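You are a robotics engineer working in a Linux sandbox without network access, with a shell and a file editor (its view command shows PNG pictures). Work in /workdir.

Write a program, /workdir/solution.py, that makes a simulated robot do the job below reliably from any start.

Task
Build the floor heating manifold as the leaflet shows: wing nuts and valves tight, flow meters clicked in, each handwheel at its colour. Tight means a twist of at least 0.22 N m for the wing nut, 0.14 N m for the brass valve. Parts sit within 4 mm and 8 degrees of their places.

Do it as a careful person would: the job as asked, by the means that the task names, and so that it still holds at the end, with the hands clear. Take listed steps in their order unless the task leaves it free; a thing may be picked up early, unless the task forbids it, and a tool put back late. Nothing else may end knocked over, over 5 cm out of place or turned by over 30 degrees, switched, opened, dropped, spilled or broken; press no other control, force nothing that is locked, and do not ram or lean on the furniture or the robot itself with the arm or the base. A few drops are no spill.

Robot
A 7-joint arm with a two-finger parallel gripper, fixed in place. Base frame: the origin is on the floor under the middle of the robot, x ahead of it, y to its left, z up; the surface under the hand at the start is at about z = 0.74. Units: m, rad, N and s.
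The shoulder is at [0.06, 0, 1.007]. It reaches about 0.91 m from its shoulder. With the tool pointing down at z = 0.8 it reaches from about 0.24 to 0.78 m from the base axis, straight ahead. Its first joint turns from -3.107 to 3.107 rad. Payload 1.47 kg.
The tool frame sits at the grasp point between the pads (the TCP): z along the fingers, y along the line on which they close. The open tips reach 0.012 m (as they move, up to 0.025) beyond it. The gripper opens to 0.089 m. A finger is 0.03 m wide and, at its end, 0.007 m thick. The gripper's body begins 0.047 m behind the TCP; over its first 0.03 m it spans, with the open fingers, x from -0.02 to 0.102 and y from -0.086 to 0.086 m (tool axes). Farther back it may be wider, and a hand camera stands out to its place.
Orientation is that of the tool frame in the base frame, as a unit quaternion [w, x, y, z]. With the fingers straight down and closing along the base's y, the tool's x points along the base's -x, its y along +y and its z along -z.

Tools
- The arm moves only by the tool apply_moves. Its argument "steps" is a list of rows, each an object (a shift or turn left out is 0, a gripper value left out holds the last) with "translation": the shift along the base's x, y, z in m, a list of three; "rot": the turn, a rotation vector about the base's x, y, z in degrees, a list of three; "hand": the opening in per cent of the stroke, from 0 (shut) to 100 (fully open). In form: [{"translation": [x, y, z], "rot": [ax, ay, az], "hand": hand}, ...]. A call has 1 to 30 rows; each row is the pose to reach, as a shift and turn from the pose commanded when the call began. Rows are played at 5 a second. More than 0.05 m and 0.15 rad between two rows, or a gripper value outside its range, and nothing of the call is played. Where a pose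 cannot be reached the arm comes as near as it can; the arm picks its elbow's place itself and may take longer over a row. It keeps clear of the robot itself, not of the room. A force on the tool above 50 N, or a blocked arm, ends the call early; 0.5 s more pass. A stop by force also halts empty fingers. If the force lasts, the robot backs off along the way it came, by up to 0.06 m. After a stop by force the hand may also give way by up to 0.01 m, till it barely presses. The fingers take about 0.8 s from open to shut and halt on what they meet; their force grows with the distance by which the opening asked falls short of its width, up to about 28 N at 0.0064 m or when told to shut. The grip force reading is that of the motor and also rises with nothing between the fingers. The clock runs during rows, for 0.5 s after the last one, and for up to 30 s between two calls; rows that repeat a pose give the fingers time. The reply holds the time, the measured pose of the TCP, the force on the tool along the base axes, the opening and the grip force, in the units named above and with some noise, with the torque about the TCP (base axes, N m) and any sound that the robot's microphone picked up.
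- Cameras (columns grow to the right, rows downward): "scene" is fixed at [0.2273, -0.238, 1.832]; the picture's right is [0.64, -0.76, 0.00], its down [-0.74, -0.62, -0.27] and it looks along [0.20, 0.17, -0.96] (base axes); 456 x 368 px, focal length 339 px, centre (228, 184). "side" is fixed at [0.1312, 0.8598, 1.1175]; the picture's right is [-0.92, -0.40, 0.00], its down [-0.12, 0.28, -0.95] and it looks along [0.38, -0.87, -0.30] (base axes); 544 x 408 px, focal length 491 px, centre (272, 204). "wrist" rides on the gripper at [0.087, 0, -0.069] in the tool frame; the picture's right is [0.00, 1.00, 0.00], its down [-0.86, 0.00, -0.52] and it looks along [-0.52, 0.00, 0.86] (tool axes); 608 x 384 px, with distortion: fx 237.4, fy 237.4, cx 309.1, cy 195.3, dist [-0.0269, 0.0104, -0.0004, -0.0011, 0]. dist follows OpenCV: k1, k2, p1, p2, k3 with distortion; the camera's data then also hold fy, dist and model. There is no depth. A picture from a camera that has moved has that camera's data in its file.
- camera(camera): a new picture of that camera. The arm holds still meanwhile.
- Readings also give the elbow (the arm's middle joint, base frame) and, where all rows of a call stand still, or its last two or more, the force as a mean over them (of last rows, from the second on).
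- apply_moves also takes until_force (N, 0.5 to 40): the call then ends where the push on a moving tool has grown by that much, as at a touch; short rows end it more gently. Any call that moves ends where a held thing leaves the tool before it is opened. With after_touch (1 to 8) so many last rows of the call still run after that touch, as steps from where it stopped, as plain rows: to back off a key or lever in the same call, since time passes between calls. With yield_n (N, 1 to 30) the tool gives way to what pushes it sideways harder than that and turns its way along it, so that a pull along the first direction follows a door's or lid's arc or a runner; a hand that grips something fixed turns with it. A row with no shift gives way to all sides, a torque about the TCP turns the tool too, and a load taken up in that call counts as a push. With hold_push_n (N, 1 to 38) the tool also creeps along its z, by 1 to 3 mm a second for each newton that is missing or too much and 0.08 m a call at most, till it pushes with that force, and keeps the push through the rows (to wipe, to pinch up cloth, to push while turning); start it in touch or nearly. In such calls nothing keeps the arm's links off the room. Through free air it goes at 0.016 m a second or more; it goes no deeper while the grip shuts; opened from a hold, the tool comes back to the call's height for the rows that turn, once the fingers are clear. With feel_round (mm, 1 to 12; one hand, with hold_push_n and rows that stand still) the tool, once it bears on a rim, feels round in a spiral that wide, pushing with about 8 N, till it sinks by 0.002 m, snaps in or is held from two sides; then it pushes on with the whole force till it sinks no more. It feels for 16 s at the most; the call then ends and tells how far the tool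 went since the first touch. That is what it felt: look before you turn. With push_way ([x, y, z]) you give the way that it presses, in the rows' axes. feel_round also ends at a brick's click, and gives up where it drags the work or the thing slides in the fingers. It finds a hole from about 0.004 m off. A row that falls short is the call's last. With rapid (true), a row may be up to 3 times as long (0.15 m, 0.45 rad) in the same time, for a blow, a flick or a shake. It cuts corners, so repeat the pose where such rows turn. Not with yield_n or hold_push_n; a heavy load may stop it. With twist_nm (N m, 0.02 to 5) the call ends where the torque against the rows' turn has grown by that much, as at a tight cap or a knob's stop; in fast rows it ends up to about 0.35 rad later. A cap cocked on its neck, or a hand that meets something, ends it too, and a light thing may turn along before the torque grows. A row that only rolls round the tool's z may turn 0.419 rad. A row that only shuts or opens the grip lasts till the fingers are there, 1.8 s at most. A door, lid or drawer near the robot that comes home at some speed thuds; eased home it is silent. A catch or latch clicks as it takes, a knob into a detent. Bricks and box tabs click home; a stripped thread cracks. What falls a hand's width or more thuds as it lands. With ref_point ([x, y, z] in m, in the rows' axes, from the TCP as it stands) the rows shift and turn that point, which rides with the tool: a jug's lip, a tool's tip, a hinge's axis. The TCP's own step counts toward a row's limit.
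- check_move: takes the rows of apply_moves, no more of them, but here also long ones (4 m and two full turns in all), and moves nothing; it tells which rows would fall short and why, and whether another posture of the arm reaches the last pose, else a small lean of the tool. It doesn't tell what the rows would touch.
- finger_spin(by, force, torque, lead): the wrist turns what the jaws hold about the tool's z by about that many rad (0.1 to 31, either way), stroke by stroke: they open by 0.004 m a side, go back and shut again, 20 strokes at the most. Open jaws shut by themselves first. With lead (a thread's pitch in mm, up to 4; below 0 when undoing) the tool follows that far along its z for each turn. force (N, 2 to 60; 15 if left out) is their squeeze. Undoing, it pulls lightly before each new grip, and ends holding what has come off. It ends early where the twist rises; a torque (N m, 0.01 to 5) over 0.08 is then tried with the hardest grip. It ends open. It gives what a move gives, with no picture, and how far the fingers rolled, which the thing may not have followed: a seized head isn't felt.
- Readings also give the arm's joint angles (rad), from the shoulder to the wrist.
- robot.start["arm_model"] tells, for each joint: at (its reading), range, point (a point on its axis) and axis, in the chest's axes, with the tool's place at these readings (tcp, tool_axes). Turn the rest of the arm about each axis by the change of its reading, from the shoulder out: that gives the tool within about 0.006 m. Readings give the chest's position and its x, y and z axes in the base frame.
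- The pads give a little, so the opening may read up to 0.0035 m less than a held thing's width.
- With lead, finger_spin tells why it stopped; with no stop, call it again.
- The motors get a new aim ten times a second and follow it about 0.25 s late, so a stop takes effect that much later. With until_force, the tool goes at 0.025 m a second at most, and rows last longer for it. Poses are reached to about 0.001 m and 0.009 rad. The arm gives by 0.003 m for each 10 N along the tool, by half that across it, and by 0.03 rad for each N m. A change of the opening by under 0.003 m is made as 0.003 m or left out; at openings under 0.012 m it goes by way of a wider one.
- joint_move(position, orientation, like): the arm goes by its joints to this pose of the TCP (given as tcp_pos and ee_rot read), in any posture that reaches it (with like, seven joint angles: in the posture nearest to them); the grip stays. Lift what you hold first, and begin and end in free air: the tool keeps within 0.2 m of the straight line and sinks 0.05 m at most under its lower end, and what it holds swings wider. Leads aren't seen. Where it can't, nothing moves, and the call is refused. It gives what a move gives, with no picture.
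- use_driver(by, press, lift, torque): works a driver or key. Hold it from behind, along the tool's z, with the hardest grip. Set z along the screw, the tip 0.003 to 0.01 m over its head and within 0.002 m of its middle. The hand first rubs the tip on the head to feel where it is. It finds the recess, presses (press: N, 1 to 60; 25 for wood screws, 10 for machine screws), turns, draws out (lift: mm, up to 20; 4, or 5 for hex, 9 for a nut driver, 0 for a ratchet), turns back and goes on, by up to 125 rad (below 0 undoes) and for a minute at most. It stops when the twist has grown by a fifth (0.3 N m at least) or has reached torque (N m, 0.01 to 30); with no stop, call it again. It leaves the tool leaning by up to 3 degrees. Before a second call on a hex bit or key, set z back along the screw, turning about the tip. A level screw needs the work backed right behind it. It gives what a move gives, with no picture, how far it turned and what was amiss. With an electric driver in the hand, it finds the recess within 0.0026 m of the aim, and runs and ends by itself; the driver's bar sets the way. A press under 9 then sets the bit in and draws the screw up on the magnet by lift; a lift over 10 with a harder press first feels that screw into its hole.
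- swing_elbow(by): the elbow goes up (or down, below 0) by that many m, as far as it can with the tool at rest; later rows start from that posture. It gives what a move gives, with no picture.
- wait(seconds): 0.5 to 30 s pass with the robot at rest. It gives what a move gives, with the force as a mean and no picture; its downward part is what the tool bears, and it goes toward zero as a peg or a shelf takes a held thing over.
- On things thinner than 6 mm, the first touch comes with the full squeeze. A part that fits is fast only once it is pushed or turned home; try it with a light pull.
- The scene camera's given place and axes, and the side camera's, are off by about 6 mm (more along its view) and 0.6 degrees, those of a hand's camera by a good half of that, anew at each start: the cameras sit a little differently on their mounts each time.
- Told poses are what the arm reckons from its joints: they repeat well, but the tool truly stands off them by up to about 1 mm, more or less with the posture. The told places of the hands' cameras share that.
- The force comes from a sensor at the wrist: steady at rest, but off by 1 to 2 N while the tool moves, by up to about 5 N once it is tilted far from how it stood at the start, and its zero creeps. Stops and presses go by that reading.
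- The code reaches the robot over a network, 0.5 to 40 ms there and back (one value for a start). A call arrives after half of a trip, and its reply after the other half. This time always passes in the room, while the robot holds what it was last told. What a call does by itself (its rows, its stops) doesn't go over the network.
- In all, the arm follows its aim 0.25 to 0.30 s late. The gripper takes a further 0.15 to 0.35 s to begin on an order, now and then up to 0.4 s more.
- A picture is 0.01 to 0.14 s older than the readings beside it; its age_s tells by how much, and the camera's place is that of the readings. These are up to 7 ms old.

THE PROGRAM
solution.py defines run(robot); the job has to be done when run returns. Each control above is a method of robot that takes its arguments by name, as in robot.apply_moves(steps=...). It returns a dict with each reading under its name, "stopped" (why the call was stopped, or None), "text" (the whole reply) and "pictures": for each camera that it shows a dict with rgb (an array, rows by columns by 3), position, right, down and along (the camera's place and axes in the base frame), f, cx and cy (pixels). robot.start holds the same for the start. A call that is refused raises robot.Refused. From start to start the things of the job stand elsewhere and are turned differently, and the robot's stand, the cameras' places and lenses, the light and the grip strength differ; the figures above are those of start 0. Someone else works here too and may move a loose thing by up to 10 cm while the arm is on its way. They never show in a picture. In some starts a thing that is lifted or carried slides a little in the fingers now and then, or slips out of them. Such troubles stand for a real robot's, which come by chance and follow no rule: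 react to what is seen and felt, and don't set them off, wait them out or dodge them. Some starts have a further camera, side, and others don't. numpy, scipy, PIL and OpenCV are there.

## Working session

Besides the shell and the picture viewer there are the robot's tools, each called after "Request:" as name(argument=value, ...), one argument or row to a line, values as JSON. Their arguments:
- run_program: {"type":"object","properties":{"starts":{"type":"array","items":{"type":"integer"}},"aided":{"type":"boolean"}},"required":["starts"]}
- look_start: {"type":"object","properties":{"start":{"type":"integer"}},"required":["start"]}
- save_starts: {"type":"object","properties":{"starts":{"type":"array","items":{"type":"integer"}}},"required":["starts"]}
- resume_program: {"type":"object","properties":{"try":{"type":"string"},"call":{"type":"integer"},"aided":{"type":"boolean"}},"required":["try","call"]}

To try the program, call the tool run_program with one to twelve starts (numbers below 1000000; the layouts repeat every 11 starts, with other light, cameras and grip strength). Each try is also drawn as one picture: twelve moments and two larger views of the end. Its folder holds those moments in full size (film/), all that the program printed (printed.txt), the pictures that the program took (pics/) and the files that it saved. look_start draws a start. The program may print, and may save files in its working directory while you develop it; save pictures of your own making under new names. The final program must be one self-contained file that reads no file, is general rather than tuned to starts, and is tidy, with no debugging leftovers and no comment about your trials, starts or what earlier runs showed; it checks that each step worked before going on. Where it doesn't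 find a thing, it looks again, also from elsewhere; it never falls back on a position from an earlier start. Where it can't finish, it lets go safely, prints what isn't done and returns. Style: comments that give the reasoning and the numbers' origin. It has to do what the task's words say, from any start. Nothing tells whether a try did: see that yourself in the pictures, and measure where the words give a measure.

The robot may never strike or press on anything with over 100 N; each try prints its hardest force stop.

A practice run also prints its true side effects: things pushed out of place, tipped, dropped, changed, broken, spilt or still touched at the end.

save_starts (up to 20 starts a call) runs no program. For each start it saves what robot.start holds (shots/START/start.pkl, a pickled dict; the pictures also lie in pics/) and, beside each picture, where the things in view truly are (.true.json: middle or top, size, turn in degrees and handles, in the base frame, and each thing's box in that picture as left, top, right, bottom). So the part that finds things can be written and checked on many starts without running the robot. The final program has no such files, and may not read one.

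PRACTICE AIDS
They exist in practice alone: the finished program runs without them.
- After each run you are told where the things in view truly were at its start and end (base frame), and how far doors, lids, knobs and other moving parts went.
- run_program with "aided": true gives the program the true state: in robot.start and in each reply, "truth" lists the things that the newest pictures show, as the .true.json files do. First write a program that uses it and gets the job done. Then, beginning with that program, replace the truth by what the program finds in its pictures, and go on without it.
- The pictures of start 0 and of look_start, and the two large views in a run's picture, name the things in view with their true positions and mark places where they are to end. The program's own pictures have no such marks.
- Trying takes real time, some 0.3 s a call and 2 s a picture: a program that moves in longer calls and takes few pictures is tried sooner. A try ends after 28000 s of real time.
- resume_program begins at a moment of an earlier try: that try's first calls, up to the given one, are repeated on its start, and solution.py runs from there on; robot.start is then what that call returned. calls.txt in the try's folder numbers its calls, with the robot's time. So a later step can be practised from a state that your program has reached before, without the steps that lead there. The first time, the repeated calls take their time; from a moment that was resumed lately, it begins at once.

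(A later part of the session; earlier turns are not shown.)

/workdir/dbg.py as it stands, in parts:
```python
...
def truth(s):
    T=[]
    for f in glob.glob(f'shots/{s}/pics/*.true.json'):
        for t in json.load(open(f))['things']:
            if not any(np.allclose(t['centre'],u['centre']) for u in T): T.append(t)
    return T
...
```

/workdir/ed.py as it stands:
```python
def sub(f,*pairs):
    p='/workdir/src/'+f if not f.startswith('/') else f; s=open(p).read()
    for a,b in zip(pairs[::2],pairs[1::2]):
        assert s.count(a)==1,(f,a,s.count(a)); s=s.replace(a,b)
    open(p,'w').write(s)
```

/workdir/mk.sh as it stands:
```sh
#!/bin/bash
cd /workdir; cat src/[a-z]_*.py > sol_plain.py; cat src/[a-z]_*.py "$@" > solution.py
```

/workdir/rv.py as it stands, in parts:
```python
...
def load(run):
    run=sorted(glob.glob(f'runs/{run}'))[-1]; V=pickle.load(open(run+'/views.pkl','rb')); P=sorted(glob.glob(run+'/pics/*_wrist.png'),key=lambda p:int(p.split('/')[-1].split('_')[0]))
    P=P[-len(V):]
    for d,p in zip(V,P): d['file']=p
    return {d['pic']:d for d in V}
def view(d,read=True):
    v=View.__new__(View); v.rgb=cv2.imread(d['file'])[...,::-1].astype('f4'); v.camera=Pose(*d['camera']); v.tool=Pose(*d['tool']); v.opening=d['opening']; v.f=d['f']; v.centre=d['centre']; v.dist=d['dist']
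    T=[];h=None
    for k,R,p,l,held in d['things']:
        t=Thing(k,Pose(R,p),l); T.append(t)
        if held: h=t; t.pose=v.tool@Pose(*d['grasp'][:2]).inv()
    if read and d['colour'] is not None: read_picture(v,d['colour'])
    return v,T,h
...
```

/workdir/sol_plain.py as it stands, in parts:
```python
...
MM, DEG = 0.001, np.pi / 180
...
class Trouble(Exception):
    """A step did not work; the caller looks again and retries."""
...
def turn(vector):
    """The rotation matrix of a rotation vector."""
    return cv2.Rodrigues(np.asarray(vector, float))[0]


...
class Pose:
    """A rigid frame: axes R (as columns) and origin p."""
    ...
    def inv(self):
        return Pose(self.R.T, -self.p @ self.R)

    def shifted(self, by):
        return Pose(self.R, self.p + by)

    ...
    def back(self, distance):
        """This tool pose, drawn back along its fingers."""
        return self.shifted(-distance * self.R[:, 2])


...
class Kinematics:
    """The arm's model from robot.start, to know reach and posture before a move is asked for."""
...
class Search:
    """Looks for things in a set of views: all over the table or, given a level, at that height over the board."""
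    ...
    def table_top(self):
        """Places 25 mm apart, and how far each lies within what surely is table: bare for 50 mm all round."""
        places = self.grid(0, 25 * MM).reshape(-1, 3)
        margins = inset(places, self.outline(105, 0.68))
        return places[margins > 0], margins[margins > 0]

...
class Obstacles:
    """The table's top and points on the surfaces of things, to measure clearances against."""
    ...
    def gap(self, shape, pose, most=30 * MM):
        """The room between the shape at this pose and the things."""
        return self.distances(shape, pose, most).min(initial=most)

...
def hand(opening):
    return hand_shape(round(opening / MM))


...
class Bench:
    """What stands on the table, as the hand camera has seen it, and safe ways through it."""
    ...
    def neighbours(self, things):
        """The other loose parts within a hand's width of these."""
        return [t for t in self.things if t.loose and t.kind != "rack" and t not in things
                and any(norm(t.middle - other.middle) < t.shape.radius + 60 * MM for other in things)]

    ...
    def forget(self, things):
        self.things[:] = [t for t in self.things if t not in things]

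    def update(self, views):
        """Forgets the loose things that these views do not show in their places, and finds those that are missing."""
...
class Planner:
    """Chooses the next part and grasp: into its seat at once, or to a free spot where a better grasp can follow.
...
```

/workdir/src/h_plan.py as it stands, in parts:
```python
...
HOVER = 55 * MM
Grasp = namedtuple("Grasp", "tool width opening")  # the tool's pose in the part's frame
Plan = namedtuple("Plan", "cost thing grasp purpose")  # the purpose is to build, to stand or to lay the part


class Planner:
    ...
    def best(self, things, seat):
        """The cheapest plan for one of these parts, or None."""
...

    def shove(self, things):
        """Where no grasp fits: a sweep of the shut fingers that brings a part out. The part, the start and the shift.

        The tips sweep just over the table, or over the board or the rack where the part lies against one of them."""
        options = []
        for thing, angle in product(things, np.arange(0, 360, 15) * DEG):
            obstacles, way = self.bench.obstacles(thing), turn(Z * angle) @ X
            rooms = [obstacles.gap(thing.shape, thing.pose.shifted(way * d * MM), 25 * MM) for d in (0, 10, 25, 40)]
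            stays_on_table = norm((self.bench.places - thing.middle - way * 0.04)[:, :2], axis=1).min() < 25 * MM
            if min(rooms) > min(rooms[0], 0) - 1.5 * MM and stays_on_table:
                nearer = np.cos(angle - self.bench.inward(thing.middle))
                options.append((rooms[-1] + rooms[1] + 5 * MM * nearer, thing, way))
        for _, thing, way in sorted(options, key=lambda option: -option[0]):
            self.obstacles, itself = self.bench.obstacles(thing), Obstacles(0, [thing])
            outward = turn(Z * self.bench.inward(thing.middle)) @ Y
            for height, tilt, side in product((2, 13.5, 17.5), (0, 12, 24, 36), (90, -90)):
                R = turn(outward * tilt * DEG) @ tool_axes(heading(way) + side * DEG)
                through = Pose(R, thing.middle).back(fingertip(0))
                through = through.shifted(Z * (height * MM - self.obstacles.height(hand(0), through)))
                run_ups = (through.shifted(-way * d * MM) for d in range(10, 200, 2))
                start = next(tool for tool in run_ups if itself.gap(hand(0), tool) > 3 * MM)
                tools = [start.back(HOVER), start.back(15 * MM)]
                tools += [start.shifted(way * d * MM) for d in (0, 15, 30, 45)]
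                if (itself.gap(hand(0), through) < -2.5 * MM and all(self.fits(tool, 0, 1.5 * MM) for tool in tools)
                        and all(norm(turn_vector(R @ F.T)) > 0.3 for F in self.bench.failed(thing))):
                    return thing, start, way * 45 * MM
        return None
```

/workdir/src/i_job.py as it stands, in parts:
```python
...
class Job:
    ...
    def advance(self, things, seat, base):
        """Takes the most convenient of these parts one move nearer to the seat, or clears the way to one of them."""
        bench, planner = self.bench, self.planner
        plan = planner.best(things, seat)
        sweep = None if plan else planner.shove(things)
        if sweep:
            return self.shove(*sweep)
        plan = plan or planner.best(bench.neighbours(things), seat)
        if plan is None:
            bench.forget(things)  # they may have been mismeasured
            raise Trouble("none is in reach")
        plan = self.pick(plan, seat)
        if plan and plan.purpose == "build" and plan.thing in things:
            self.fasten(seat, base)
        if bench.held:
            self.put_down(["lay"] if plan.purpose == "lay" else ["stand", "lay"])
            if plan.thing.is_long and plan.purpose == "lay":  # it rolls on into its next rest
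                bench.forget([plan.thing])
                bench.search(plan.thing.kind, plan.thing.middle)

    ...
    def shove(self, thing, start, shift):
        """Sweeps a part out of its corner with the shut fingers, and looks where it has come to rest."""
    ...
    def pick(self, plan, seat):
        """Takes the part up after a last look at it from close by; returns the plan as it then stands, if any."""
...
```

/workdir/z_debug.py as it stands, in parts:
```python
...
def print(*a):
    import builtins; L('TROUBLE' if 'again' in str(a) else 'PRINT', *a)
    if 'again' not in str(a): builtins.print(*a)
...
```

View /workdir/v/a.png

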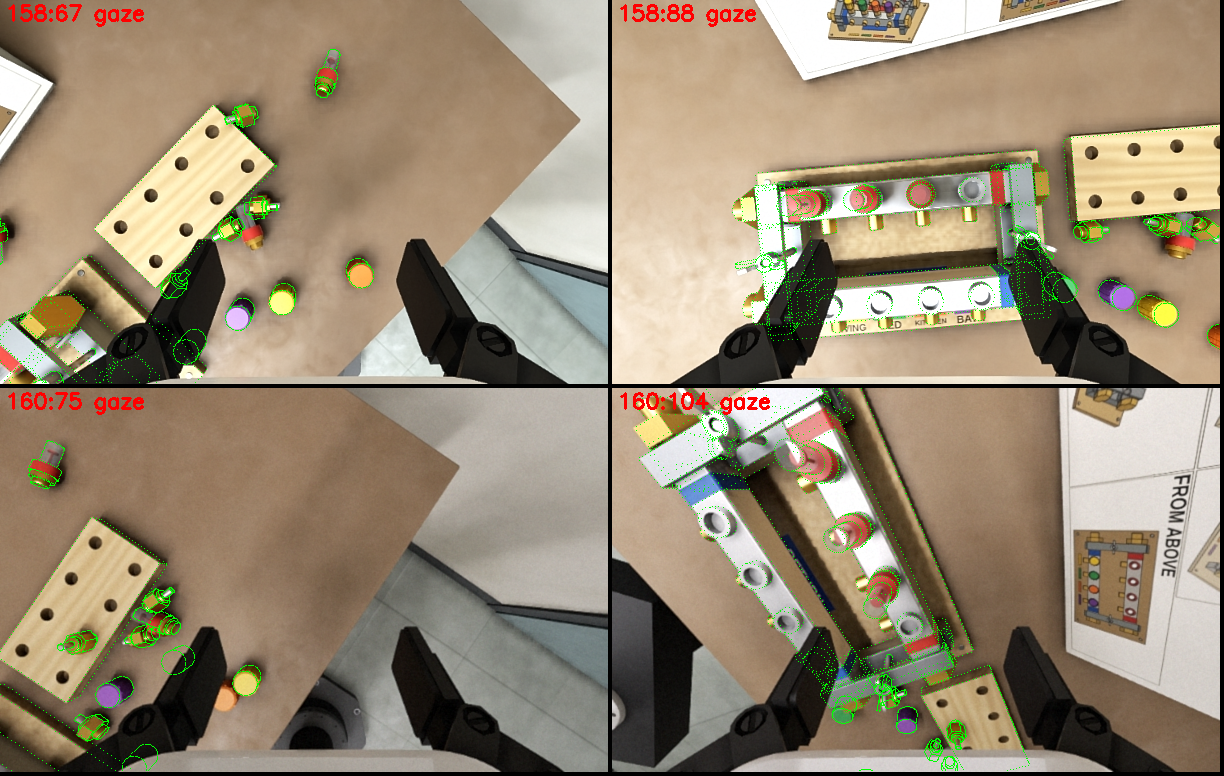

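```bash
cd /workdir && cat > /tmp/q.py <<'E'
import pickle,sys,numpy as np
sys.path.insert(0,'/workdir')
from rv import *
for r in ('030_start158','030_start160'):
    T=pickle.load(open(f'runs/{r}/truth.pkl','rb')); D=load(r)
    d=D[max(D)]; board=Pose(*[t for t in d['things'] if t[0]=='board'][0][1:3])
    last=None
    for n,tr in T:
        th=tr['things'] if isinstance(tr,dict) else tr
        s=[(t['name'][:9],tuple(np.round(board.inv()(np.array(t['centre']))*1000).astype(int).tolist()),t.get('tilt')) for t in th if 'meter' in t['name'] or 'valve' in t['name']]
        if n in (8,9,10,11,12,66,67,68,74,75): print(r,n,s)
E
python3 /tmp/q.py | cut -c1-420; grep -m1 '^update' runs/030_start158/log.txt | cut -c1-900;  grep -m1 '^update' runs/030_start160/log.txt | cut -c1-900
```

```text
030_start158 8 [('brass val', (237, -11, 11), 90), ('flow mete', (124, 169, 12), 99), ('brass val', (326, -12, 11), 90), ('flow mete', (294, 85, 37), 0), ('brass val', (376, -23, 11), 90), ('flow mete', (348, 84, 37), 0)]
030_start158 9 [('brass val', (237, -11, 11), 90), ('flow mete', (124, 169, 12), 99), ('brass val', (326, -12, 11), 90), ('flow mete', (294, 85, 37), 0), ('brass val', (376, -23, 11), 90), ('flow mete', (348, 84, 37), 0)]
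030_start158 10 [('brass val', (237, -11, 11), 90), ('flow mete', (124, 169, 12), 99), ('brass val', (326, -12, 11), 90), ('flow mete', (294, 85, 37), 0), ('brass val', (376, -23, 11), 90), ('flow mete', (348, 84, 37), 0)]
030_start158 11 [('brass val', (237, -11, 11), 90), ('flow mete', (124, 169, 12), 99), ('brass val', (326, -12, 11), 90), ('flow mete', (294, 85, 37), 0), ('brass val', (376, -23, 11), 90), ('flow mete', (348, 84, 37), 0)]
030_start158 12 [('brass val', (237, -11, 11), 90), ('flow mete', (124, 169, 12), 99), ('brass val', (326, -12, 11), 90), ('flow mete', (294, 85, 37), 0), ('brass val', (376, -23, 11), 90), ('flow mete', (348, 84, 37), 0)]
030_start158 66 [('brass val', (237, -11, 11), 90), ('flow mete', (115, 188, 12), 99), ('brass val', (326, -12, 11), 90), ('flow mete', (160, 182, 38), 91), ('brass val', (376, -23, 11), 90), ('flow mete', (-74, 53, 99), 0)]
030_start158 67 [('brass val', (237, -11, 11), 90), ('flow mete', (115, 188, 12), 99), ('brass val', (325, -11, 11), 90), ('flow mete', (349, -28, 12), 97), ('brass val', (381, -25, 11), 90), ('flow mete', (-74, 53, 99), 0)]
030_start158 68 [('brass val', (237, -11, 11), 90), ('flow mete', (115, 188, 12), 99), ('brass val', (325, -11, 11), 90), ('flow mete', (349, -28, 12), 97), ('brass val', (381, -25, 11), 90), ('flow mete', (-74, 53, 99), 0)]
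030_start158 74 [('brass val', (237, -11, 11), 90), ('flow mete', (499, -134, 29), 0), ('brass val', (325, -11, 11), 90), ('flow mete', (349, -28, 12), 97), ('brass val', (381, -25, 11), 90), ('flow mete', (-74, 53, 99), 0)]
030_start158 75 [('brass val', (237, -11, 11), 90), ('flow mete', (500, -136, 29), 1), ('brass val', (325, -11, 11), 90), ('flow mete', (349, -28, 12), 97), ('brass val', (381, -25, 11), 90), ('flow mete', (-74, 53, 99), 0)]
030_start160 8 [('brass val', (204, -38, 10), 90), ('flow mete', (88, 161, 11), 99), ('brass val', (293, 23, 27), 0), ('flow mete', (293, 84, 36), 0), ('brass val', (341, -26, 10), 90), ('flow mete', (234, 143, 11), 99)]
030_start160 9 [('brass val', (204, -38, 10), 90), ('flow mete', (88, 161, 11), 99), ('brass val', (293, 23, 27), 0), ('flow mete', (293, 84, 36), 0), ('brass val', (341, -26, 10), 90), ('flow mete', (234, 143, 11), 99)]
030_start160 10 [('brass val', (204, -38, 10), 90), ('flow mete', (88, 161, 11), 99), ('brass val', (293, 23, 27), 0), ('flow mete', (293, 84, 36), 0), ('brass val', (341, -26, 10), 90), ('flow mete', (234, 143, 11), 99)]
030_start160 11 [('brass val', (204, -38, 10), 90), ('flow mete', (88, 161, 11), 99), ('brass val', (293, 23, 27), 0), ('flow mete', (293, 84, 36), 0), ('brass val', (341, -26, 10), 90), ('flow mete', (234, 143, 11), 99)]
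030_start160 12 [('brass val', (204, -38, 10), 90), ('flow mete', (88, 161, 11), 99), ('brass val', (293, 23, 27), 0), ('flow mete', (293, 84, 36), 0), ('brass val', (341, -26, 10), 90), ('flow mete', (234, 143, 11), 99)]
030_start160 66 [('brass val', (204, -38, 10), 90), ('flow mete', (362, -33, 11), 97), ('brass val', (293, 23, 27), 0), ('flow mete', (261, 94, 27), 98), ('brass val', (334, -29, 10), 90), ('flow mete', (317, 69, 27), 99)]
030_start160 67 [('brass val', (204, -38, 10), 90), ('flow mete', (362, -33, 11), 97), ('brass val', (293, 23, 27), 0), ('flow mete', (261, 94, 52), 98), ('brass val', (334, -29, 10), 90), ('flow mete', (317, 69, 27), 99)]
030_start160 68 [('brass val', (204, -38, 10), 90), ('flow mete', (362, -33, 11), 97), ('brass val', (293, 23, 27), 0), ('flow mete', (474, -134, 57), 3), ('brass val', (334, -29, 10), 90), ('flow mete', (317, 69, 27), 99)]
030_start160 74 [('brass val', (204, -38, 10), 90), ('flow mete', (362, -33, 11), 97), ('brass val', (293, 23, 27), 0), ('flow mete', (-76, 51, 98), 0), ('brass val', (334, -29, 10), 90), ('flow mete', (317, 71, 52), 98)]
030_start160 75 [('brass val', (204, -38, 10), 90), ('flow mete', (358, -31, 11), 99), ('brass val', (293, 23, 27), 0), ('flow mete', (-76, 51, 98), 0), ('brass val', (331, -26, 10), 90), ('flow mete', (314, -122, 11), 90)]
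update missing {}; rack [319.7 54.1 8.0] tilt 0 0.99; red bar [-366.4 44.1 22.5] tilt 0 0.74; blue bar [-232.4 17.4 22.5] tilt 0 0.79; strap [54.1 -185.4 7.0] tilt 0 1.07; strap [-137.4 -184.9 7.0] tilt 0 0.93; yellow wheel [310.9 -120.0 11.0] tilt 0 0.99; green wheel [189.1 -77.8 11.0] tilt 0 0.98; orange wheel [399.4 -166.5 11.0] tilt 0 0.98; purple wheel [260.6 -94.5 11.0] tilt 0 1.01; meter [393.6 155.1 12.1] tilt 99 0.83; meter [346.5 84.5 37.5] tilt 0 0.80; meter [292.4 84.4 37.5] tilt 0 0.75; meter [123.5 166.6 12.1] tilt 99 0.60; valve [437.5 73.0 15.0] tilt 71 0.63; valve [374.6 -22.0 11.7] tilt 90 0.62; valve [325.5 -12.0 11.7] tilt 90 0.59; valve [236.0 -11.6 11.7] tilt 90 0.55; nut [257.5 -157.3 8.0] tilt 90 0.89; nut [338.9 -176.7 8.0] tilt 90 0.88 (68.9s)
update missing {}; rack [320.9 55.2 8.0] tilt 0 1.05; red bar [-412.5 -5.0 22.5] tilt 0 0.73; blue bar [-286.0 74.3 22.5] tilt 0 0.81; strap [79.8 -137.1 7.0] tilt 0 1.16; strap [-156.7 -147.6 7.0] tilt 0 1.04; yellow wheel [363.8 -168.6 11.0] tilt 0 0.98; green wheel [200.2 -115.3 11.0] tilt 0 1.02; orange wheel [335.9 -82.4 11.0] tilt 0 0.98; purple wheel [256.3 -38.4 11.0] tilt 0 1.01; meter [447.8 194.2 12.1] tilt 99 0.80; meter [233.8 145.4 12.1] tilt 99 0.76; meter [293.5 85.1 37.5] tilt 0 0.76; meter [87.6 162.8 12.1] tilt 99 0.71; valve [386.6 -19.6 11.7] tilt 90 0.68; valve [341.6 -23.9 11.7] tilt 90 0.62; valve [204.3 -35.8 11.7] tilt 90 0.59; valve [293.8 25.2 28.0] tilt 0 0.55; nut [272.2 -150.8 8.0] tilt 90 0.92; nut [149.6 -213.6 8.0] tilt 90 0.86 (68.5s)
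```

```bash
cd /workdir && cat > /tmp/e1.py <<'E'
import sys; sys.path.insert(0,'/workdir')
from ed import sub
sub('h_plan.py',
'''    def shove(self, things):
        """Where no grasp fits: a sweep of the shut fingers that brings a part out. The part, the start and the shift.

        The tips sweep just over the table, or over the board or the rack where the part lies against one of them."""
        options = []
        for thing, angle in product(things, np.arange(0, 360, 15) * DEG):
            obstacles, way = self.bench.obstacles(thing), turn(Z * angle) @ X
''','''    def shove(self, things, crowd=()):
        """Where no grasp fits: a sweep of the shut fingers that brings a part out. The part, the start and the shift.

        The tips sweep just over the table, or over the board or the rack where the part lies against one of them.
        The crowd are loose parts that may be pushed along."""
        options, standing = [], [t for t in self.bench.things if t not in crowd]
        surroundings = {t: Obstacles(self.bench.table, [o for o in standing if o is not t]) for t in things}
        for thing, angle in product(things, np.arange(0, 360, 15) * DEG):
            obstacles, way = surroundings[thing], turn(Z * angle) @ X
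''',
'''            self.obstacles, itself = self.bench.obstacles(thing), Obstacles(0, [thing])
            outward''','''            self.obstacles, itself, pushed = surroundings[thing], Obstacles(0, [thing]), Obstacles(0, [thing, *crowd])
            outward''',
'''                start = next(tool for tool in run_ups if itself.gap(hand(0), tool) > 3 * MM)
                tools = [start.back(HOVER), start.back(15 * MM)]
                tools += [start.shifted(way * d * MM) for d in (0, 15, 30, 45)]
''','''                start = next((tool for tool in run_ups if pushed.gap(hand(0), tool) > 3 * MM), None)
                if start is None or itself.gap(hand(0), start.shifted(way * 25 * MM)) > 0 and crowd:
                    continue
                tools = [start.back(HOVER), start.back(15 * MM)]
                tools += [start.shifted(way * d * MM) for d in (0, 15, 30, 45)]
''')
sub('i_job.py',
'''        bench, planner = self.bench, self.planner
        plan = planner.best(things, seat)
        sweep = None if plan else planner.shove(things)
        if sweep:
            return self.shove(*sweep)
        plan = plan or planner.best(bench.neighbours(things), seat)
        if plan is None:
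            bench.forget(things)  # they may have been mismeasured
            raise Trouble("none is in reach")
        plan = self.pick(plan, seat)
''','''        bench, planner, crowd = self.bench, self.planner, self.bench.neighbours(things)
        plan = planner.best(things, seat) or planner.shove(things)
        plan = plan or planner.best(crowd, seat) or planner.shove(things, crowd)
        if plan is None:
            bench.forget(things)  # they may have been mismeasured
            raise Trouble("none is in reach")
        if isinstance(plan, Sweep):
            return self.shove(*plan)
        plan = self.pick(plan, seat)
''')
sub('h_plan.py','''Plan = namedtuple("Plan", "cost thing grasp purpose")  # the purpose is to build, to stand or to lay the part
''','''Plan = namedtuple("Plan", "cost thing grasp purpose")  # the purpose is to build, to stand or to lay the part
Sweep = namedtuple("Sweep", "thing start shift")
''','return thing, start, way * 45 * MM','return Sweep(thing, start, way * 45 * MM)',
'a sweep of the shut fingers that brings a part out. The part, the start and the shift.','a sweep of the shut fingers that brings one of these parts out, or None.')
E
python3 /tmp/e1.py; ./mk.sh z_debug.py; cat t12.py | head -50; cat z_drop.py z_q2.py
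```

```text
from plan import *
import time,sys
from dbg import stack
class FakeArm: pass
def bench_for(s):
    st=pickle.load(open(f'shots/{s}/start.pkl','rb')); a=FakeArm(); a.kinematics=Kinematics(st); b=Bench(a)
    R,p,(b.places,b.margins),T=pickle.load(open(f'v/stock{s}.pkl','rb')); b.board=Pose(R,p); b.table=p[2]; b.things=[Thing(k,Pose(R,p),l) for k,R,p,l in T]; return b
def seats(board):
    P=lambda *p: board@Pose(p=np.array(p)*MM)
    return [('red bar',P(0,52,51)),('blue bar',P(0,-52,51))]+[('strap',P(x,0,68)) for x in STUDS]+[('nut',P(x,0,74)) for x in STUDS]+[('meter',P(x,52,70.5)) for x in STATIONS]+[('valve',P(x,-52,70)) for x in STATIONS]+[(c+' wheel',P(x,-52,96)) for c,x in zip(WHEEL_COLOURS,STATIONS)]
def simulate(b,verbose=True):
    pl=Planner(b); out=[]; t0=time.time(); fails=0
    for kind,seat in seats(b.board):
        o=kind[:5]+':'
        for k in range(5):
            ts=[t for t in b.things if t.kind==kind and t.loose]; p=pl.best(ts,seat)
            if not p:
                sh=pl.shove(ts)
                if not sh: o+=' FAIL'; fails+=1; break
                o+=' shove(%d,h%.0f)'%(heading(b.board.R.T@sh[2])/DEG,1000*(sh[1](hand(0).corners)[:,2].min()-b.table)); sh[0].pose=sh[0].pose.shifted(sh[2]*0.9); continue
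            pl.obstacles=b.obstacles(p.thing); b.held,b.grasp=p.thing,p.grasp; b.arm.pose=p.thing.pose@p.grasp.tool; goal=pl.seat_for(p.thing,p.grasp,seat) if p.purpose=='build' else pl.resting_place(['lay'] if p.purpose=='lay' else ['stand','lay']); b.held=None
            p.thing.pose=goal; o+=' %.1f'%p.cost+('@%d,%d'%tuple(b.board.inv()(goal.p)[:2]*100) if p.purpose=='stand' else '')
            if p.purpose=='build': p.thing.loose=False; break
            if p.thing.upright: p.thing.pose=Pose(turn(Z*heading(goal.R[:,0])),np.r_[goal.p[:2],b.table+(0 if family(kind) not in('bar','strap') else goal.p[2]-b.table)])
        out.append(o)
    return '%.0fs '%(time.time()-t0)+'; '.join(out)
def one(s): print(s,simulate(bench_for(s)),flush=True)
if __name__=='__main__':
    from multiprocessing import Pool
    with Pool(2) as p: p.map(one,[int(a) for a in sys.argv[1:]] or range(11),1)
# ---- fault injection (practice only)
_D = {'rng': None, 'done': {}, 'armed': None}
def _drop(arm, shift):
    L('INJECT', _S['job'].bench.held.kind, _D['armed'], _b(arm.pose.p))
    o = 100 * (arm.opening + 4 * MM) / STROKE
    rows = [{'translation': (shift * k / 4).tolist(), 'hand': o} for k in (1, 2, 3, 4, 4)]
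    arm.read(arm.robot.apply_moves(steps=rows)); arm.fingers(0); _D['armed'] = None
    if arm.opening < 2 * MM: raise Trouble('injected')
_pick0 = Job.pick
def _pick(s, plan, seat):
    p = _pick0(s, plan, seat); _D['armed'] = None
    if _D['rng'] is None: _D['rng'] = np.random.default_rng(int(abs(s.bench.mount.p[0]) * 1e7) + _SEED)
    if p:
        k = family(p.thing.kind); n = _D['done'].get(k, 0); r = _D['rng']
        if n < _QUOTA[k] and r.random() < 0.7:
            _D['done'][k] = n + 1; _D['armed'] = ('rise', r.uniform(0.3, 1)) if r.random() < 0.45 else ('swing', r.uniform(0.1, 1.1))
    return p
Job.pick = _pick
_swing0, _reach0 = Arm.swing, Arm.reach
def _reach(s, target, *a, **k):
    if _D['armed'] and _D['armed'][0] == 'rise' and _sys._getframe(1).f_code.co_name == 'travel' and _S['job'].bench.held:
        _reach0(s, s.pose.shifted((target.p - s.pose.p) * _D['armed'][1] * 0.8)); _drop(s, (target.p - s.pose.p) * 0.8)
    return _reach0(s, target, *a, **k)
def _swing(s, path):
    if _D['armed'] and _D['armed'][0] == 'swing' and _S['job'].bench.held:
        f = min(1, _D['armed'][1]); at = lambda f: path[0] + (path[-1] - path[0]) * min(1, max(0.01, f))
        whole = norm(s.kinematics.forward(path[-1])[0].p - s.pose.p) + 1e-3; d = 0.04 / whole
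        _swing0(s, np.linspace(path[0], at(f - d), 5)); sh = s.kinematics.forward(at(f + d))[0].p - s.pose.p
        _drop(s, sh * min(1, 0.1 / (norm(sh) + 1e-9)))
    return _swing0(s, path)
Arm.reach, Arm.swing = _reach, _swing
_wrap(Bench, 'find_perched', lambda s, a, r: '%s -> %s' % (a[0], a[0] not in s.missing() and _th(s.things[-1]) + ' %.2f' % s.things[-1].score))
_SEED = 2; _QUOTA = {'bar': 0, 'strap': 0, 'nut': 0, 'meter': 4, 'valve': 5, 'wheel': 0}
_engage0 = Job.engage; _E = {}
def _engage(s, kind, height):
    r = _D['rng']
    if kind == 'valve' and not _E and sum(t.kind == kind and not t.loose for t in s.bench.things) == 3:
        _E[kind] = 1; a = r.uniform(0, 7); _D['armed'] = ('seat', 0.0)
        s.arm.step(np.array([np.cos(a), np.sin(a), 0]) * r.uniform(5, 14) * MM + Z * 15 * MM); _drop(s.arm, 0 * Z)
    return _engage0(s, kind, height)
Job.engage = _engage
_install0 = Job.install
def _install(s, kind, *a):
    if 'wheel' in kind: raise Hopeless('end of test')
    return _install0(s, kind, *a)
Job.install = _install
```

```bash
cd /workdir && cat > x28.py <<'E'
from rv import *
import time
class FakeArm: pass
def bench_at(r,n):
    D=load(r); d=D[n]; v,T,h=view(d)
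    st=pickle.load(open('shots/0/start.pkl','rb')); a=FakeArm(); a.kinematics=Kinematics(st); b=Bench(a)
    b.things=T; b.board=T[0].pose; b.table=b.board.p[2]
    W=[view(D[k])[0] for k in sorted(D)[7:12]]
    b.places,b.margins=Search(W,b.board,T).table_top(); return b,D
for r in ('030_start158','030_start160'):
    D=load(r); 
    n=[k for k in sorted(D) if any(t[0]=='meter' and t[3] and not t[4] for t in D[k]['things'])][-1]
    b,D=bench_at(r,n)
    ts=[t for t in b.things if t.kind=='meter' and t.loose]
    if not ts: print('none'); continue
    print(r,n,[b.board.inv()(t.middle).round(3) for t in ts])
E
python3 x28.py; grep -n "pic" runs/030_start158/log.txt | tail -3
```

```text
908:  #682 pic 142 look<_look<gaze
910:  #684 pic 143 look<_look<gaze
912:  #686 pic 144 look<_look<gazeTraceback (most recent call last):
  File "/workdir/x28.py", line 13, in <module>
    b,D=bench_at(r,n)
        ~~~~~~~~^^^^^
  File "/workdir/x28.py", line 9, in bench_at
    b.places,b.margins=Search(W,b.board,T).table_top(); return b,D
                       ~~~~~~~~~~~~~~~~~~~~~~~~~~~~~^^
  File "/workdir/sol_plain.py", line 807, in table_top
    margins = inset(places, self.outline(105, 0.68))
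                            ~~~~~~~~~~~~^^^^^^^^^^^
  File "/workdir/sol_plain.py", line 696, in outline
    bare = self.grid(0, 5 * MM)[cv2.blur(self.plan(TABLE, 0, 5 * MM), (window // 5,) * 2) > share]
                                         ~~~~~~~~~^^^^^^^^^^^^^^^^^^
  File "/workdir/sol_plain.py", line 682, in plan
    looks = view.sample(view.looks[material], points)
                        ^^^^^^^^^^
AttributeError: 'View' object has no attribute 'looks'
```

```bash
cd /workdir && cat > x28.py <<'E'
from rv import *
import time
class FakeArm: pass
def bench_at(r,n):
    D=load(r); d=D[n]; v,T,h=view(d)
    for k in D: D[k]['colour']=d['colour']
    st=pickle.load(open('shots/0/start.pkl','rb')); a=FakeArm(); a.kinematics=Kinematics(st); b=Bench(a)
    b.things=T; b.board=T[0].pose; b.table=b.board.p[2]
    W=[view(D[k])[0] for k in sorted(D)[7:12]]
    b.places,b.margins=Search(W,b.board,T).table_top(); return b,D
if __name__=='__main__':
  for r in ('030_start158','030_start160'):
    D=load(r); n=max(D)
    b,D=bench_at(r,n); b.update([view(D[k])[0] for k in range(n-2,n+1)])
    ts=[t for t in b.things if t.kind=='meter' and t.loose]
    print(r,n,[b.board.inv()(t.middle).round(3) for t in ts])
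    pl=Planner(b); t0=time.time(); crowd=b.neighbours(ts)
    print([t.kind for t in crowd], pl.shove(ts), time.time()-t0)
    s=pl.shove(ts,crowd); print(s and (b.board.inv()(s.start.p).round(3), (b.board.R.T@s.shift).round(3), s.start.R[:,2].round(2)), time.time()-t0)
E
OMP_NUM_THREADS=1 python3 x28.py
```

```text
030_start158 144 [array([ 0.348, -0.029,  0.012])]
['valve', 'valve'] None 1.4076359272003174
(array([0.354, 0.002, 0.044]), array([-0.012, -0.043,  0.   ]), array([ 0.21,  0.02, -0.98])) 14.708677530288696
030_start160 153 [array([ 0.36 , -0.03 ,  0.012])]
['valve', 'valve'] None 2.1707887649536133
(array([ 0.348, -0.003,  0.045]), array([ 0.012, -0.043,  0.   ]), array([ 0.21,  0.03, -0.98])) 8.4891836643219
```

```bash
cd /workdir && ./mk.sh z_debug.py z_drop.py z_q2.py && awk 'length>120' sol_plain.py
```

```text
(no output)
```

Request:
run_program(
  starts=[158,160],
  aided=true,
)

```text
start 158: the program ran to its end; ended at 3818 s after 1883 calls; force stops 0; side effects: hm valve1 on the floor; picture: runs/031_start158/film.png
truly, at the start (base frame, m): blue return bar middle [0.261, 0.505, 0.762], turned 38.0 degrees; red supply bar middle [0.185, 0.618, 0.762], turned -125.0 degrees; clamp strap middle [0.186, 0.295, 0.747], turned 53.0 degrees; clamp strap middle [0.321, 0.159, 0.747], turned -118.0 degrees; yellow handwheel middle [0.55, 0.024, 0.751], turned -50.0 degrees; green handwheel middle [0.493, 0.14, 0.751], turned 89.0 degrees; orange handwheel middle [0.58, -0.072, 0.751], turned 15.0 degrees; purple handwheel middle [0.532, 0.078, 0.751], turned -47.0 degrees; wing nut middle [0.485, 0.036, 0.748], turned 59.0 degrees; wing nut middle [0.529, -0.035, 0.748], turned 76.0 degrees; brass valve middle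 [0.573, 0.154, 0.751], turned 47.0 degrees; flow meter middle [0.619, 0.361, 0.752], turned 153.0 degrees; brass valve middle [0.636, 0.09, 0.751], turned -154.0 degrees; flow meter middle [0.681, 0.182, 0.777], turned -45.0 degrees; brass valve middle [0.664, 0.048, 0.751], turned 2.0 degrees; flow meter middle [0.719, 0.144, 0.777], turned -45.0 degrees
truly, at the end (base frame, m): blue return bar middle [0.368, 0.294, 0.794], turned -45.0 degrees; red supply bar middle [0.441, 0.368, 0.794], turned -45.0 degrees; clamp strap middle [0.503, 0.241, 0.807], turned -45.0 degrees; clamp strap middle [0.326, 0.416, 0.807], turned -45.0 degrees; yellow handwheel middle [0.55, 0.024, 0.751], turned -50.0 degrees; green handwheel middle [0.214, 0.514, 0.751], turned -55.0 degrees; orange handwheel middle [0.58, -0.073, 0.751], turned 15.0 degrees; purple handwheel middle [0.532, 0.078, 0.751], turned -47.0 degrees; wing nut middle [0.502, 0.24, 0.825], turned -66.0 degrees; wing nut middle [0.325, 0.417, 0.825], turned -76.0 degrees; brass valve middle [0.308, 0.095, 0.012], turned -166.0 degrees; flow meter middle [0.433, 0.383, 0.839], turned 100.0 degrees; brass valve middle [0.324, 0.345, 0.829], turned 115.0 degrees; flow meter middle [0.468, 0.348, 0.839], turned -101.0 degrees; brass valve middle [0.359, 0.309, 0.829], turned -22.0 degrees; flow meter middle [0.398, 0.419, 0.839], turned -11.0 degrees
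Giving up: a valve could not be built in.
Not built in: 1 x yellow wheel, 1 x green wheel, 1 x orange wheel, 1 x purple wheel, 1 x valve.
end t=3818 calls 1879 cpu 1171

start 160: the program ran to its end; ended at 6596 s after 2607 calls; force stops 0; side effects: none; picture: runs/031_start160/film.png
truly, at the start (base frame, m): blue return bar middle [0.229, 0.619, 0.762], turned 44.0 degrees; red supply bar middle [0.083, 0.652, 0.762], turned 44.0 degrees; clamp strap middle [0.163, 0.371, 0.747], turned -157.0 degrees; clamp strap middle [0.338, 0.21, 0.747], turned -143.0 degrees; yellow handwheel middle [0.516, -0.012, 0.751], turned 92.0 degrees; green handwheel middle [0.438, 0.141, 0.751], turned -75.0 degrees; orange handwheel middle [0.558, 0.068, 0.751], turned -142.0 degrees; purple handwheel middle [0.532, 0.156, 0.751], turned -59.0 degrees; wing nut middle [0.333, 0.108, 0.748], turned -170.0 degrees; wing nut middle [0.464, 0.065, 0.748], turned 91.0 degrees; brass valve middle [0.497, 0.194, 0.751], turned 135.0 degrees; flow meter middle [0.555, 0.417, 0.752], turned -113.0 degrees; brass valve middle [0.603, 0.175, 0.768], turned -45.0 degrees; flow meter middle [0.646, 0.217, 0.777], turned -45.0 degrees; brass valve middle [0.602, 0.106, 0.751], turned 171.0 degrees; flow meter middle [0.646, 0.301, 0.752], turned -124.0 degrees
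truly, at the end (base frame, m): blue return bar middle [0.332, 0.331, 0.794], turned -45.0 degrees; red supply bar middle [0.407, 0.403, 0.794], turned -45.0 degrees; clamp strap middle [0.291, 0.453, 0.807], turned 135.0 degrees; clamp strap middle [0.467, 0.276, 0.807], turned 135.0 degrees; yellow handwheel middle [0.516, -0.012, 0.751], turned 92.0 degrees; green handwheel middle [0.438, 0.141, 0.751], turned -75.0 degrees; orange handwheel middle [0.558, 0.068, 0.751], turned -142.0 degrees; purple handwheel middle [0.532, 0.156, 0.751], turned -59.0 degrees; wing nut middle [0.467, 0.276, 0.825], turned -44.0 degrees; wing nut middle [0.29, 0.453, 0.825], turned -24.0 degrees; brass valve middle [0.497, 0.194, 0.751], turned 135.0 degrees; flow meter middle [1.018, 0.45, 0.738], turned -90.0 degrees; brass valve middle [0.603, 0.174, 0.768], turned -45.0 degrees; flow meter middle [0.317, 0.421, 0.764], turned -106.0 degrees; brass valve middle [0.602, 0.105, 0.751], turned 172.0 degrees; flow meter middle [0.363, 0.454, 0.839], turned 178.0 degrees
Giving up: a meter could not be built in.
Not built in: 1 x yellow wheel, 1 x green wheel, 1 x orange wheel, 1 x purple wheel, 2 x meter, 4 x valve.
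end t=6596 calls 2606 cpu 3332
```

```bash
cd /workdir && python3 ls.py 031 | cut -c1-900; python3 dr.py 031_start158 700 | cut -c1-500; python3 dr.py 031_start160 700 | cut -c1-500; grep -n 'shove' runs/031_start158/log.txt | head -8 | cut -c1-170
```

```text
031_start158 b2/1 b4/2 s2/1 s2/4 n2/1 n2/1 m1/1 <#370 meter: injected> <392> <454> <477> m8/1 m3/1 m3/1 <#683 valve: injected> <704> <834> <968> <1138> v10/1 v2/1 <#1487 valve: none is in reach> v5/1 <#1648 valve: none is in reach> <1732> <1801> <1878> <#1878 install a valve could not be built in>
031_start160 <#28 red bar: it is not where it was> b3/1 b2/1 s2/1 s3/1 n2/1 n2/3 <#349 meter: injected> <406> <513> <614> m7/1 m3/1 <#805 meter: none is in reach> <901> <990> <1079> <1185> <1274> <1372> <1473> <1566> <1667> <1759> <1848> <1943> <2042> <2136> <2226> <2318> <2413> <2510> <2605> <#2605 install a meter could not be built in>
031_start158 
  DROP meter swing 168,98,173 =>p49(105,172,12 y-172 t90) c(394,154,12 t99 0.98) stand 
  DROP meter swing 487,-59,143 =>p55(105,172,12 y-172 t90) c(550,20,12 t99 0.99) stand c(500,-134,28 t0 0.74) build 
  DROP meter swing 470,-102,171 =>p64(105,172,12 y-172 t90) c(406,-32,12 t99 0.88) stand 
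  DROP meter swing 439,-119,122 =>p70(105,172,12 y-172 t90) c(104,174,12 t99 0.79) lay c(-299,-23,12 t99 0.78) stand c(501,-136,28 t0 0.75) build DONE c(128,226,12 t99 0.76) lay c(-298,-24,12 t99 0.78) stand c(501,-135,28 t0 0.74) build DONE c(372,-153,12 t88 0.90) lay c(-296,-18,12 t99 0.80) stand c(500,-135,28 t0 0.74) build DONE c(235,-11,11 t90 0.77) lay 
  DROP valve rise 235,-20,168 =>p113(315,-31,12 y-43 t90) c(314,-31,11 t90 0.77) stand 
  DROP valve rise 310,-36,147 =>p119(349,-15,12 y-131 t90) T0.28 T0.33 T0.15 T0.24 T0.26 T0.28 T0.10 c(438,72,15 t71 0.83) stand c(-273,-9,19 t0 0.82) build 
  DROP valve swing -246,-8,172 =>p166(89,-239,-727 y-121 t90) T0.24 T0.32 T0.29 T0.27 T0.37 T0.09 c(-347,64,11 t90 0.84) stand c(475,-110,19 t0 0.73) build 
  DROP valve swing 143,11,181 =>p208(349,-15,12 y-131 t90) T0.25 T0.28 T0.25 T0.28 shove T0.25 T0.29 T0.23 T0.15 T0.32 c(349,-49,11 t90 0.82) stand 
  DROP valve swing 346,-47,168 =>p278(384,-19,11 y54 t90) T0.34 T0.26 T0.26 T0.16 c(641,-34,11 t90 0.91) lay c(-291,-19,11 t90 0.83) stand c(475,-109,19 t0 0.74) build DONE shove T0.29 T0.30 T0.16 T0.29 T0.09 T0.20 c(380,-48,11 t90 0.78) stand c(450,-85,19 t0 0.78) build DONE c(190,-78,11 t0 0.97) stand c(161,-34,23 t90 0.71) <none is in reach> T0.11 T0.35 T0.33 T0.11 T0.10 c(160,-34,23 t90 0.72) lay c(453,-77,11 t90 0.85) stand c(449,-84,19 t0 0.79) build DONE <none is in reach> T0.38 T0.29 T0.
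031_start160 
  DROP meter swing -37,68,171 =>p49(-83,-4,23 y-61 t99) c(87,162,12 t99 0.83) stand c(449,-108,28 t0 0.73) build 
  DROP meter swing 358,-30,170 =>p58(234,142,11 y-79 t99) T0.22 T0.17 T0.10 T0.13 T0.09 T0.10 T0.14 T0.18 c(233,144,12 t99 0.82) stand 
  DROP meter rise 232,145,103 =>p101(256,135,11 y-101 t90) T0.19 T0.13 T0.12 T0.10 T0.12 T0.15 T0.12 c(254,137,12 t99 0.65) stand 
  DROP meter swing 424,-57,132 =>p142(330,-1,25 y-121 t95) T0.17 T0.12 T0.11 T0.16 T0.16 T0.10 T0.14 T0.10 c(333,-2,24 t101 0.74) stand c(450,-108,28 t0 0.73) build DONE c(447,193,12 t99 0.95) lay c(431,-87,12 t99 0.93) stand c(449,-107,28 t0 0.72) build DONE <none is in reach> T0.12 T0.13 T0.10 T0.18 T0.10 T0.16 T0.10 T0.10 <none is in reach> T0.13 T0.10 T0.17 T0.13 T0.18 T0.16 T0.17 T0.08 <none is in reach> T0.13 T0.14 T0.10 T0.18 T0.26 T0.19 T0.16 T0.09 <none is in reach> T0.13 T0.11 T0.15 T0
1321:  #1038 t1866 fingers<shove<advance  [112.7 110.7 256.3] q7 1.54 F [1.3 -0.7 -0.6] Tz 0.00 o 0.0  
1324:  #1041 t1874 reach<_reach<shove {'until_force': 6} [342.5 -1.3 46.6] q7 -2.12 F [1.3 -0.6 -0.1] Tz 0.04 o 0.0  
1325:  #1042 t1876 reach<_reach<shove {'until_force': 6} [342.2 -1.6 45.5] q7 -2.12 F [1.3 -0.6 -0.2] Tz 0.04 o 0.0  
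1326:  #1043 t1878 shove<advance<install {'until_force': 15} [342.0 -46.2 46.2] q7 -2.17 F [2.2 -0.4 2.2] Tz 0.03 o 0.0  
1327:  #1044 t1879 shove<advance<install  [342.6 -42.0 45.3] q7 -2.18 F [1.0 -0.7 -0.2] Tz 0.05 o 0.0  
1328:  #1045 t1880 reach<_reach<shove  [328.7 -60.0 95.6] q7 -2.20 F [1.1 -0.9 -0.2] Tz 0.06 o 0.0  
1329:  #1046 t1882 fingers<search<shove  [328.8 -59.8 95.6] q7 -2.20 F [1.2 -0.8 -0.2] Tz 0.05 o 88.7  
1636:  #1291 t2434 fingers<shove<advance  [-75.8 -51.7 155.4] q7 1.04 F [1.4 0.0 0.1] Tz -0.02 o 0.0  
```

```bash
cd /workdir && ./mk.sh z_debug.py && python3 -m py_compile solution.py && rm -rf src_bak_032 && cp -r src src_bak_032
```

```text
(no output)
```

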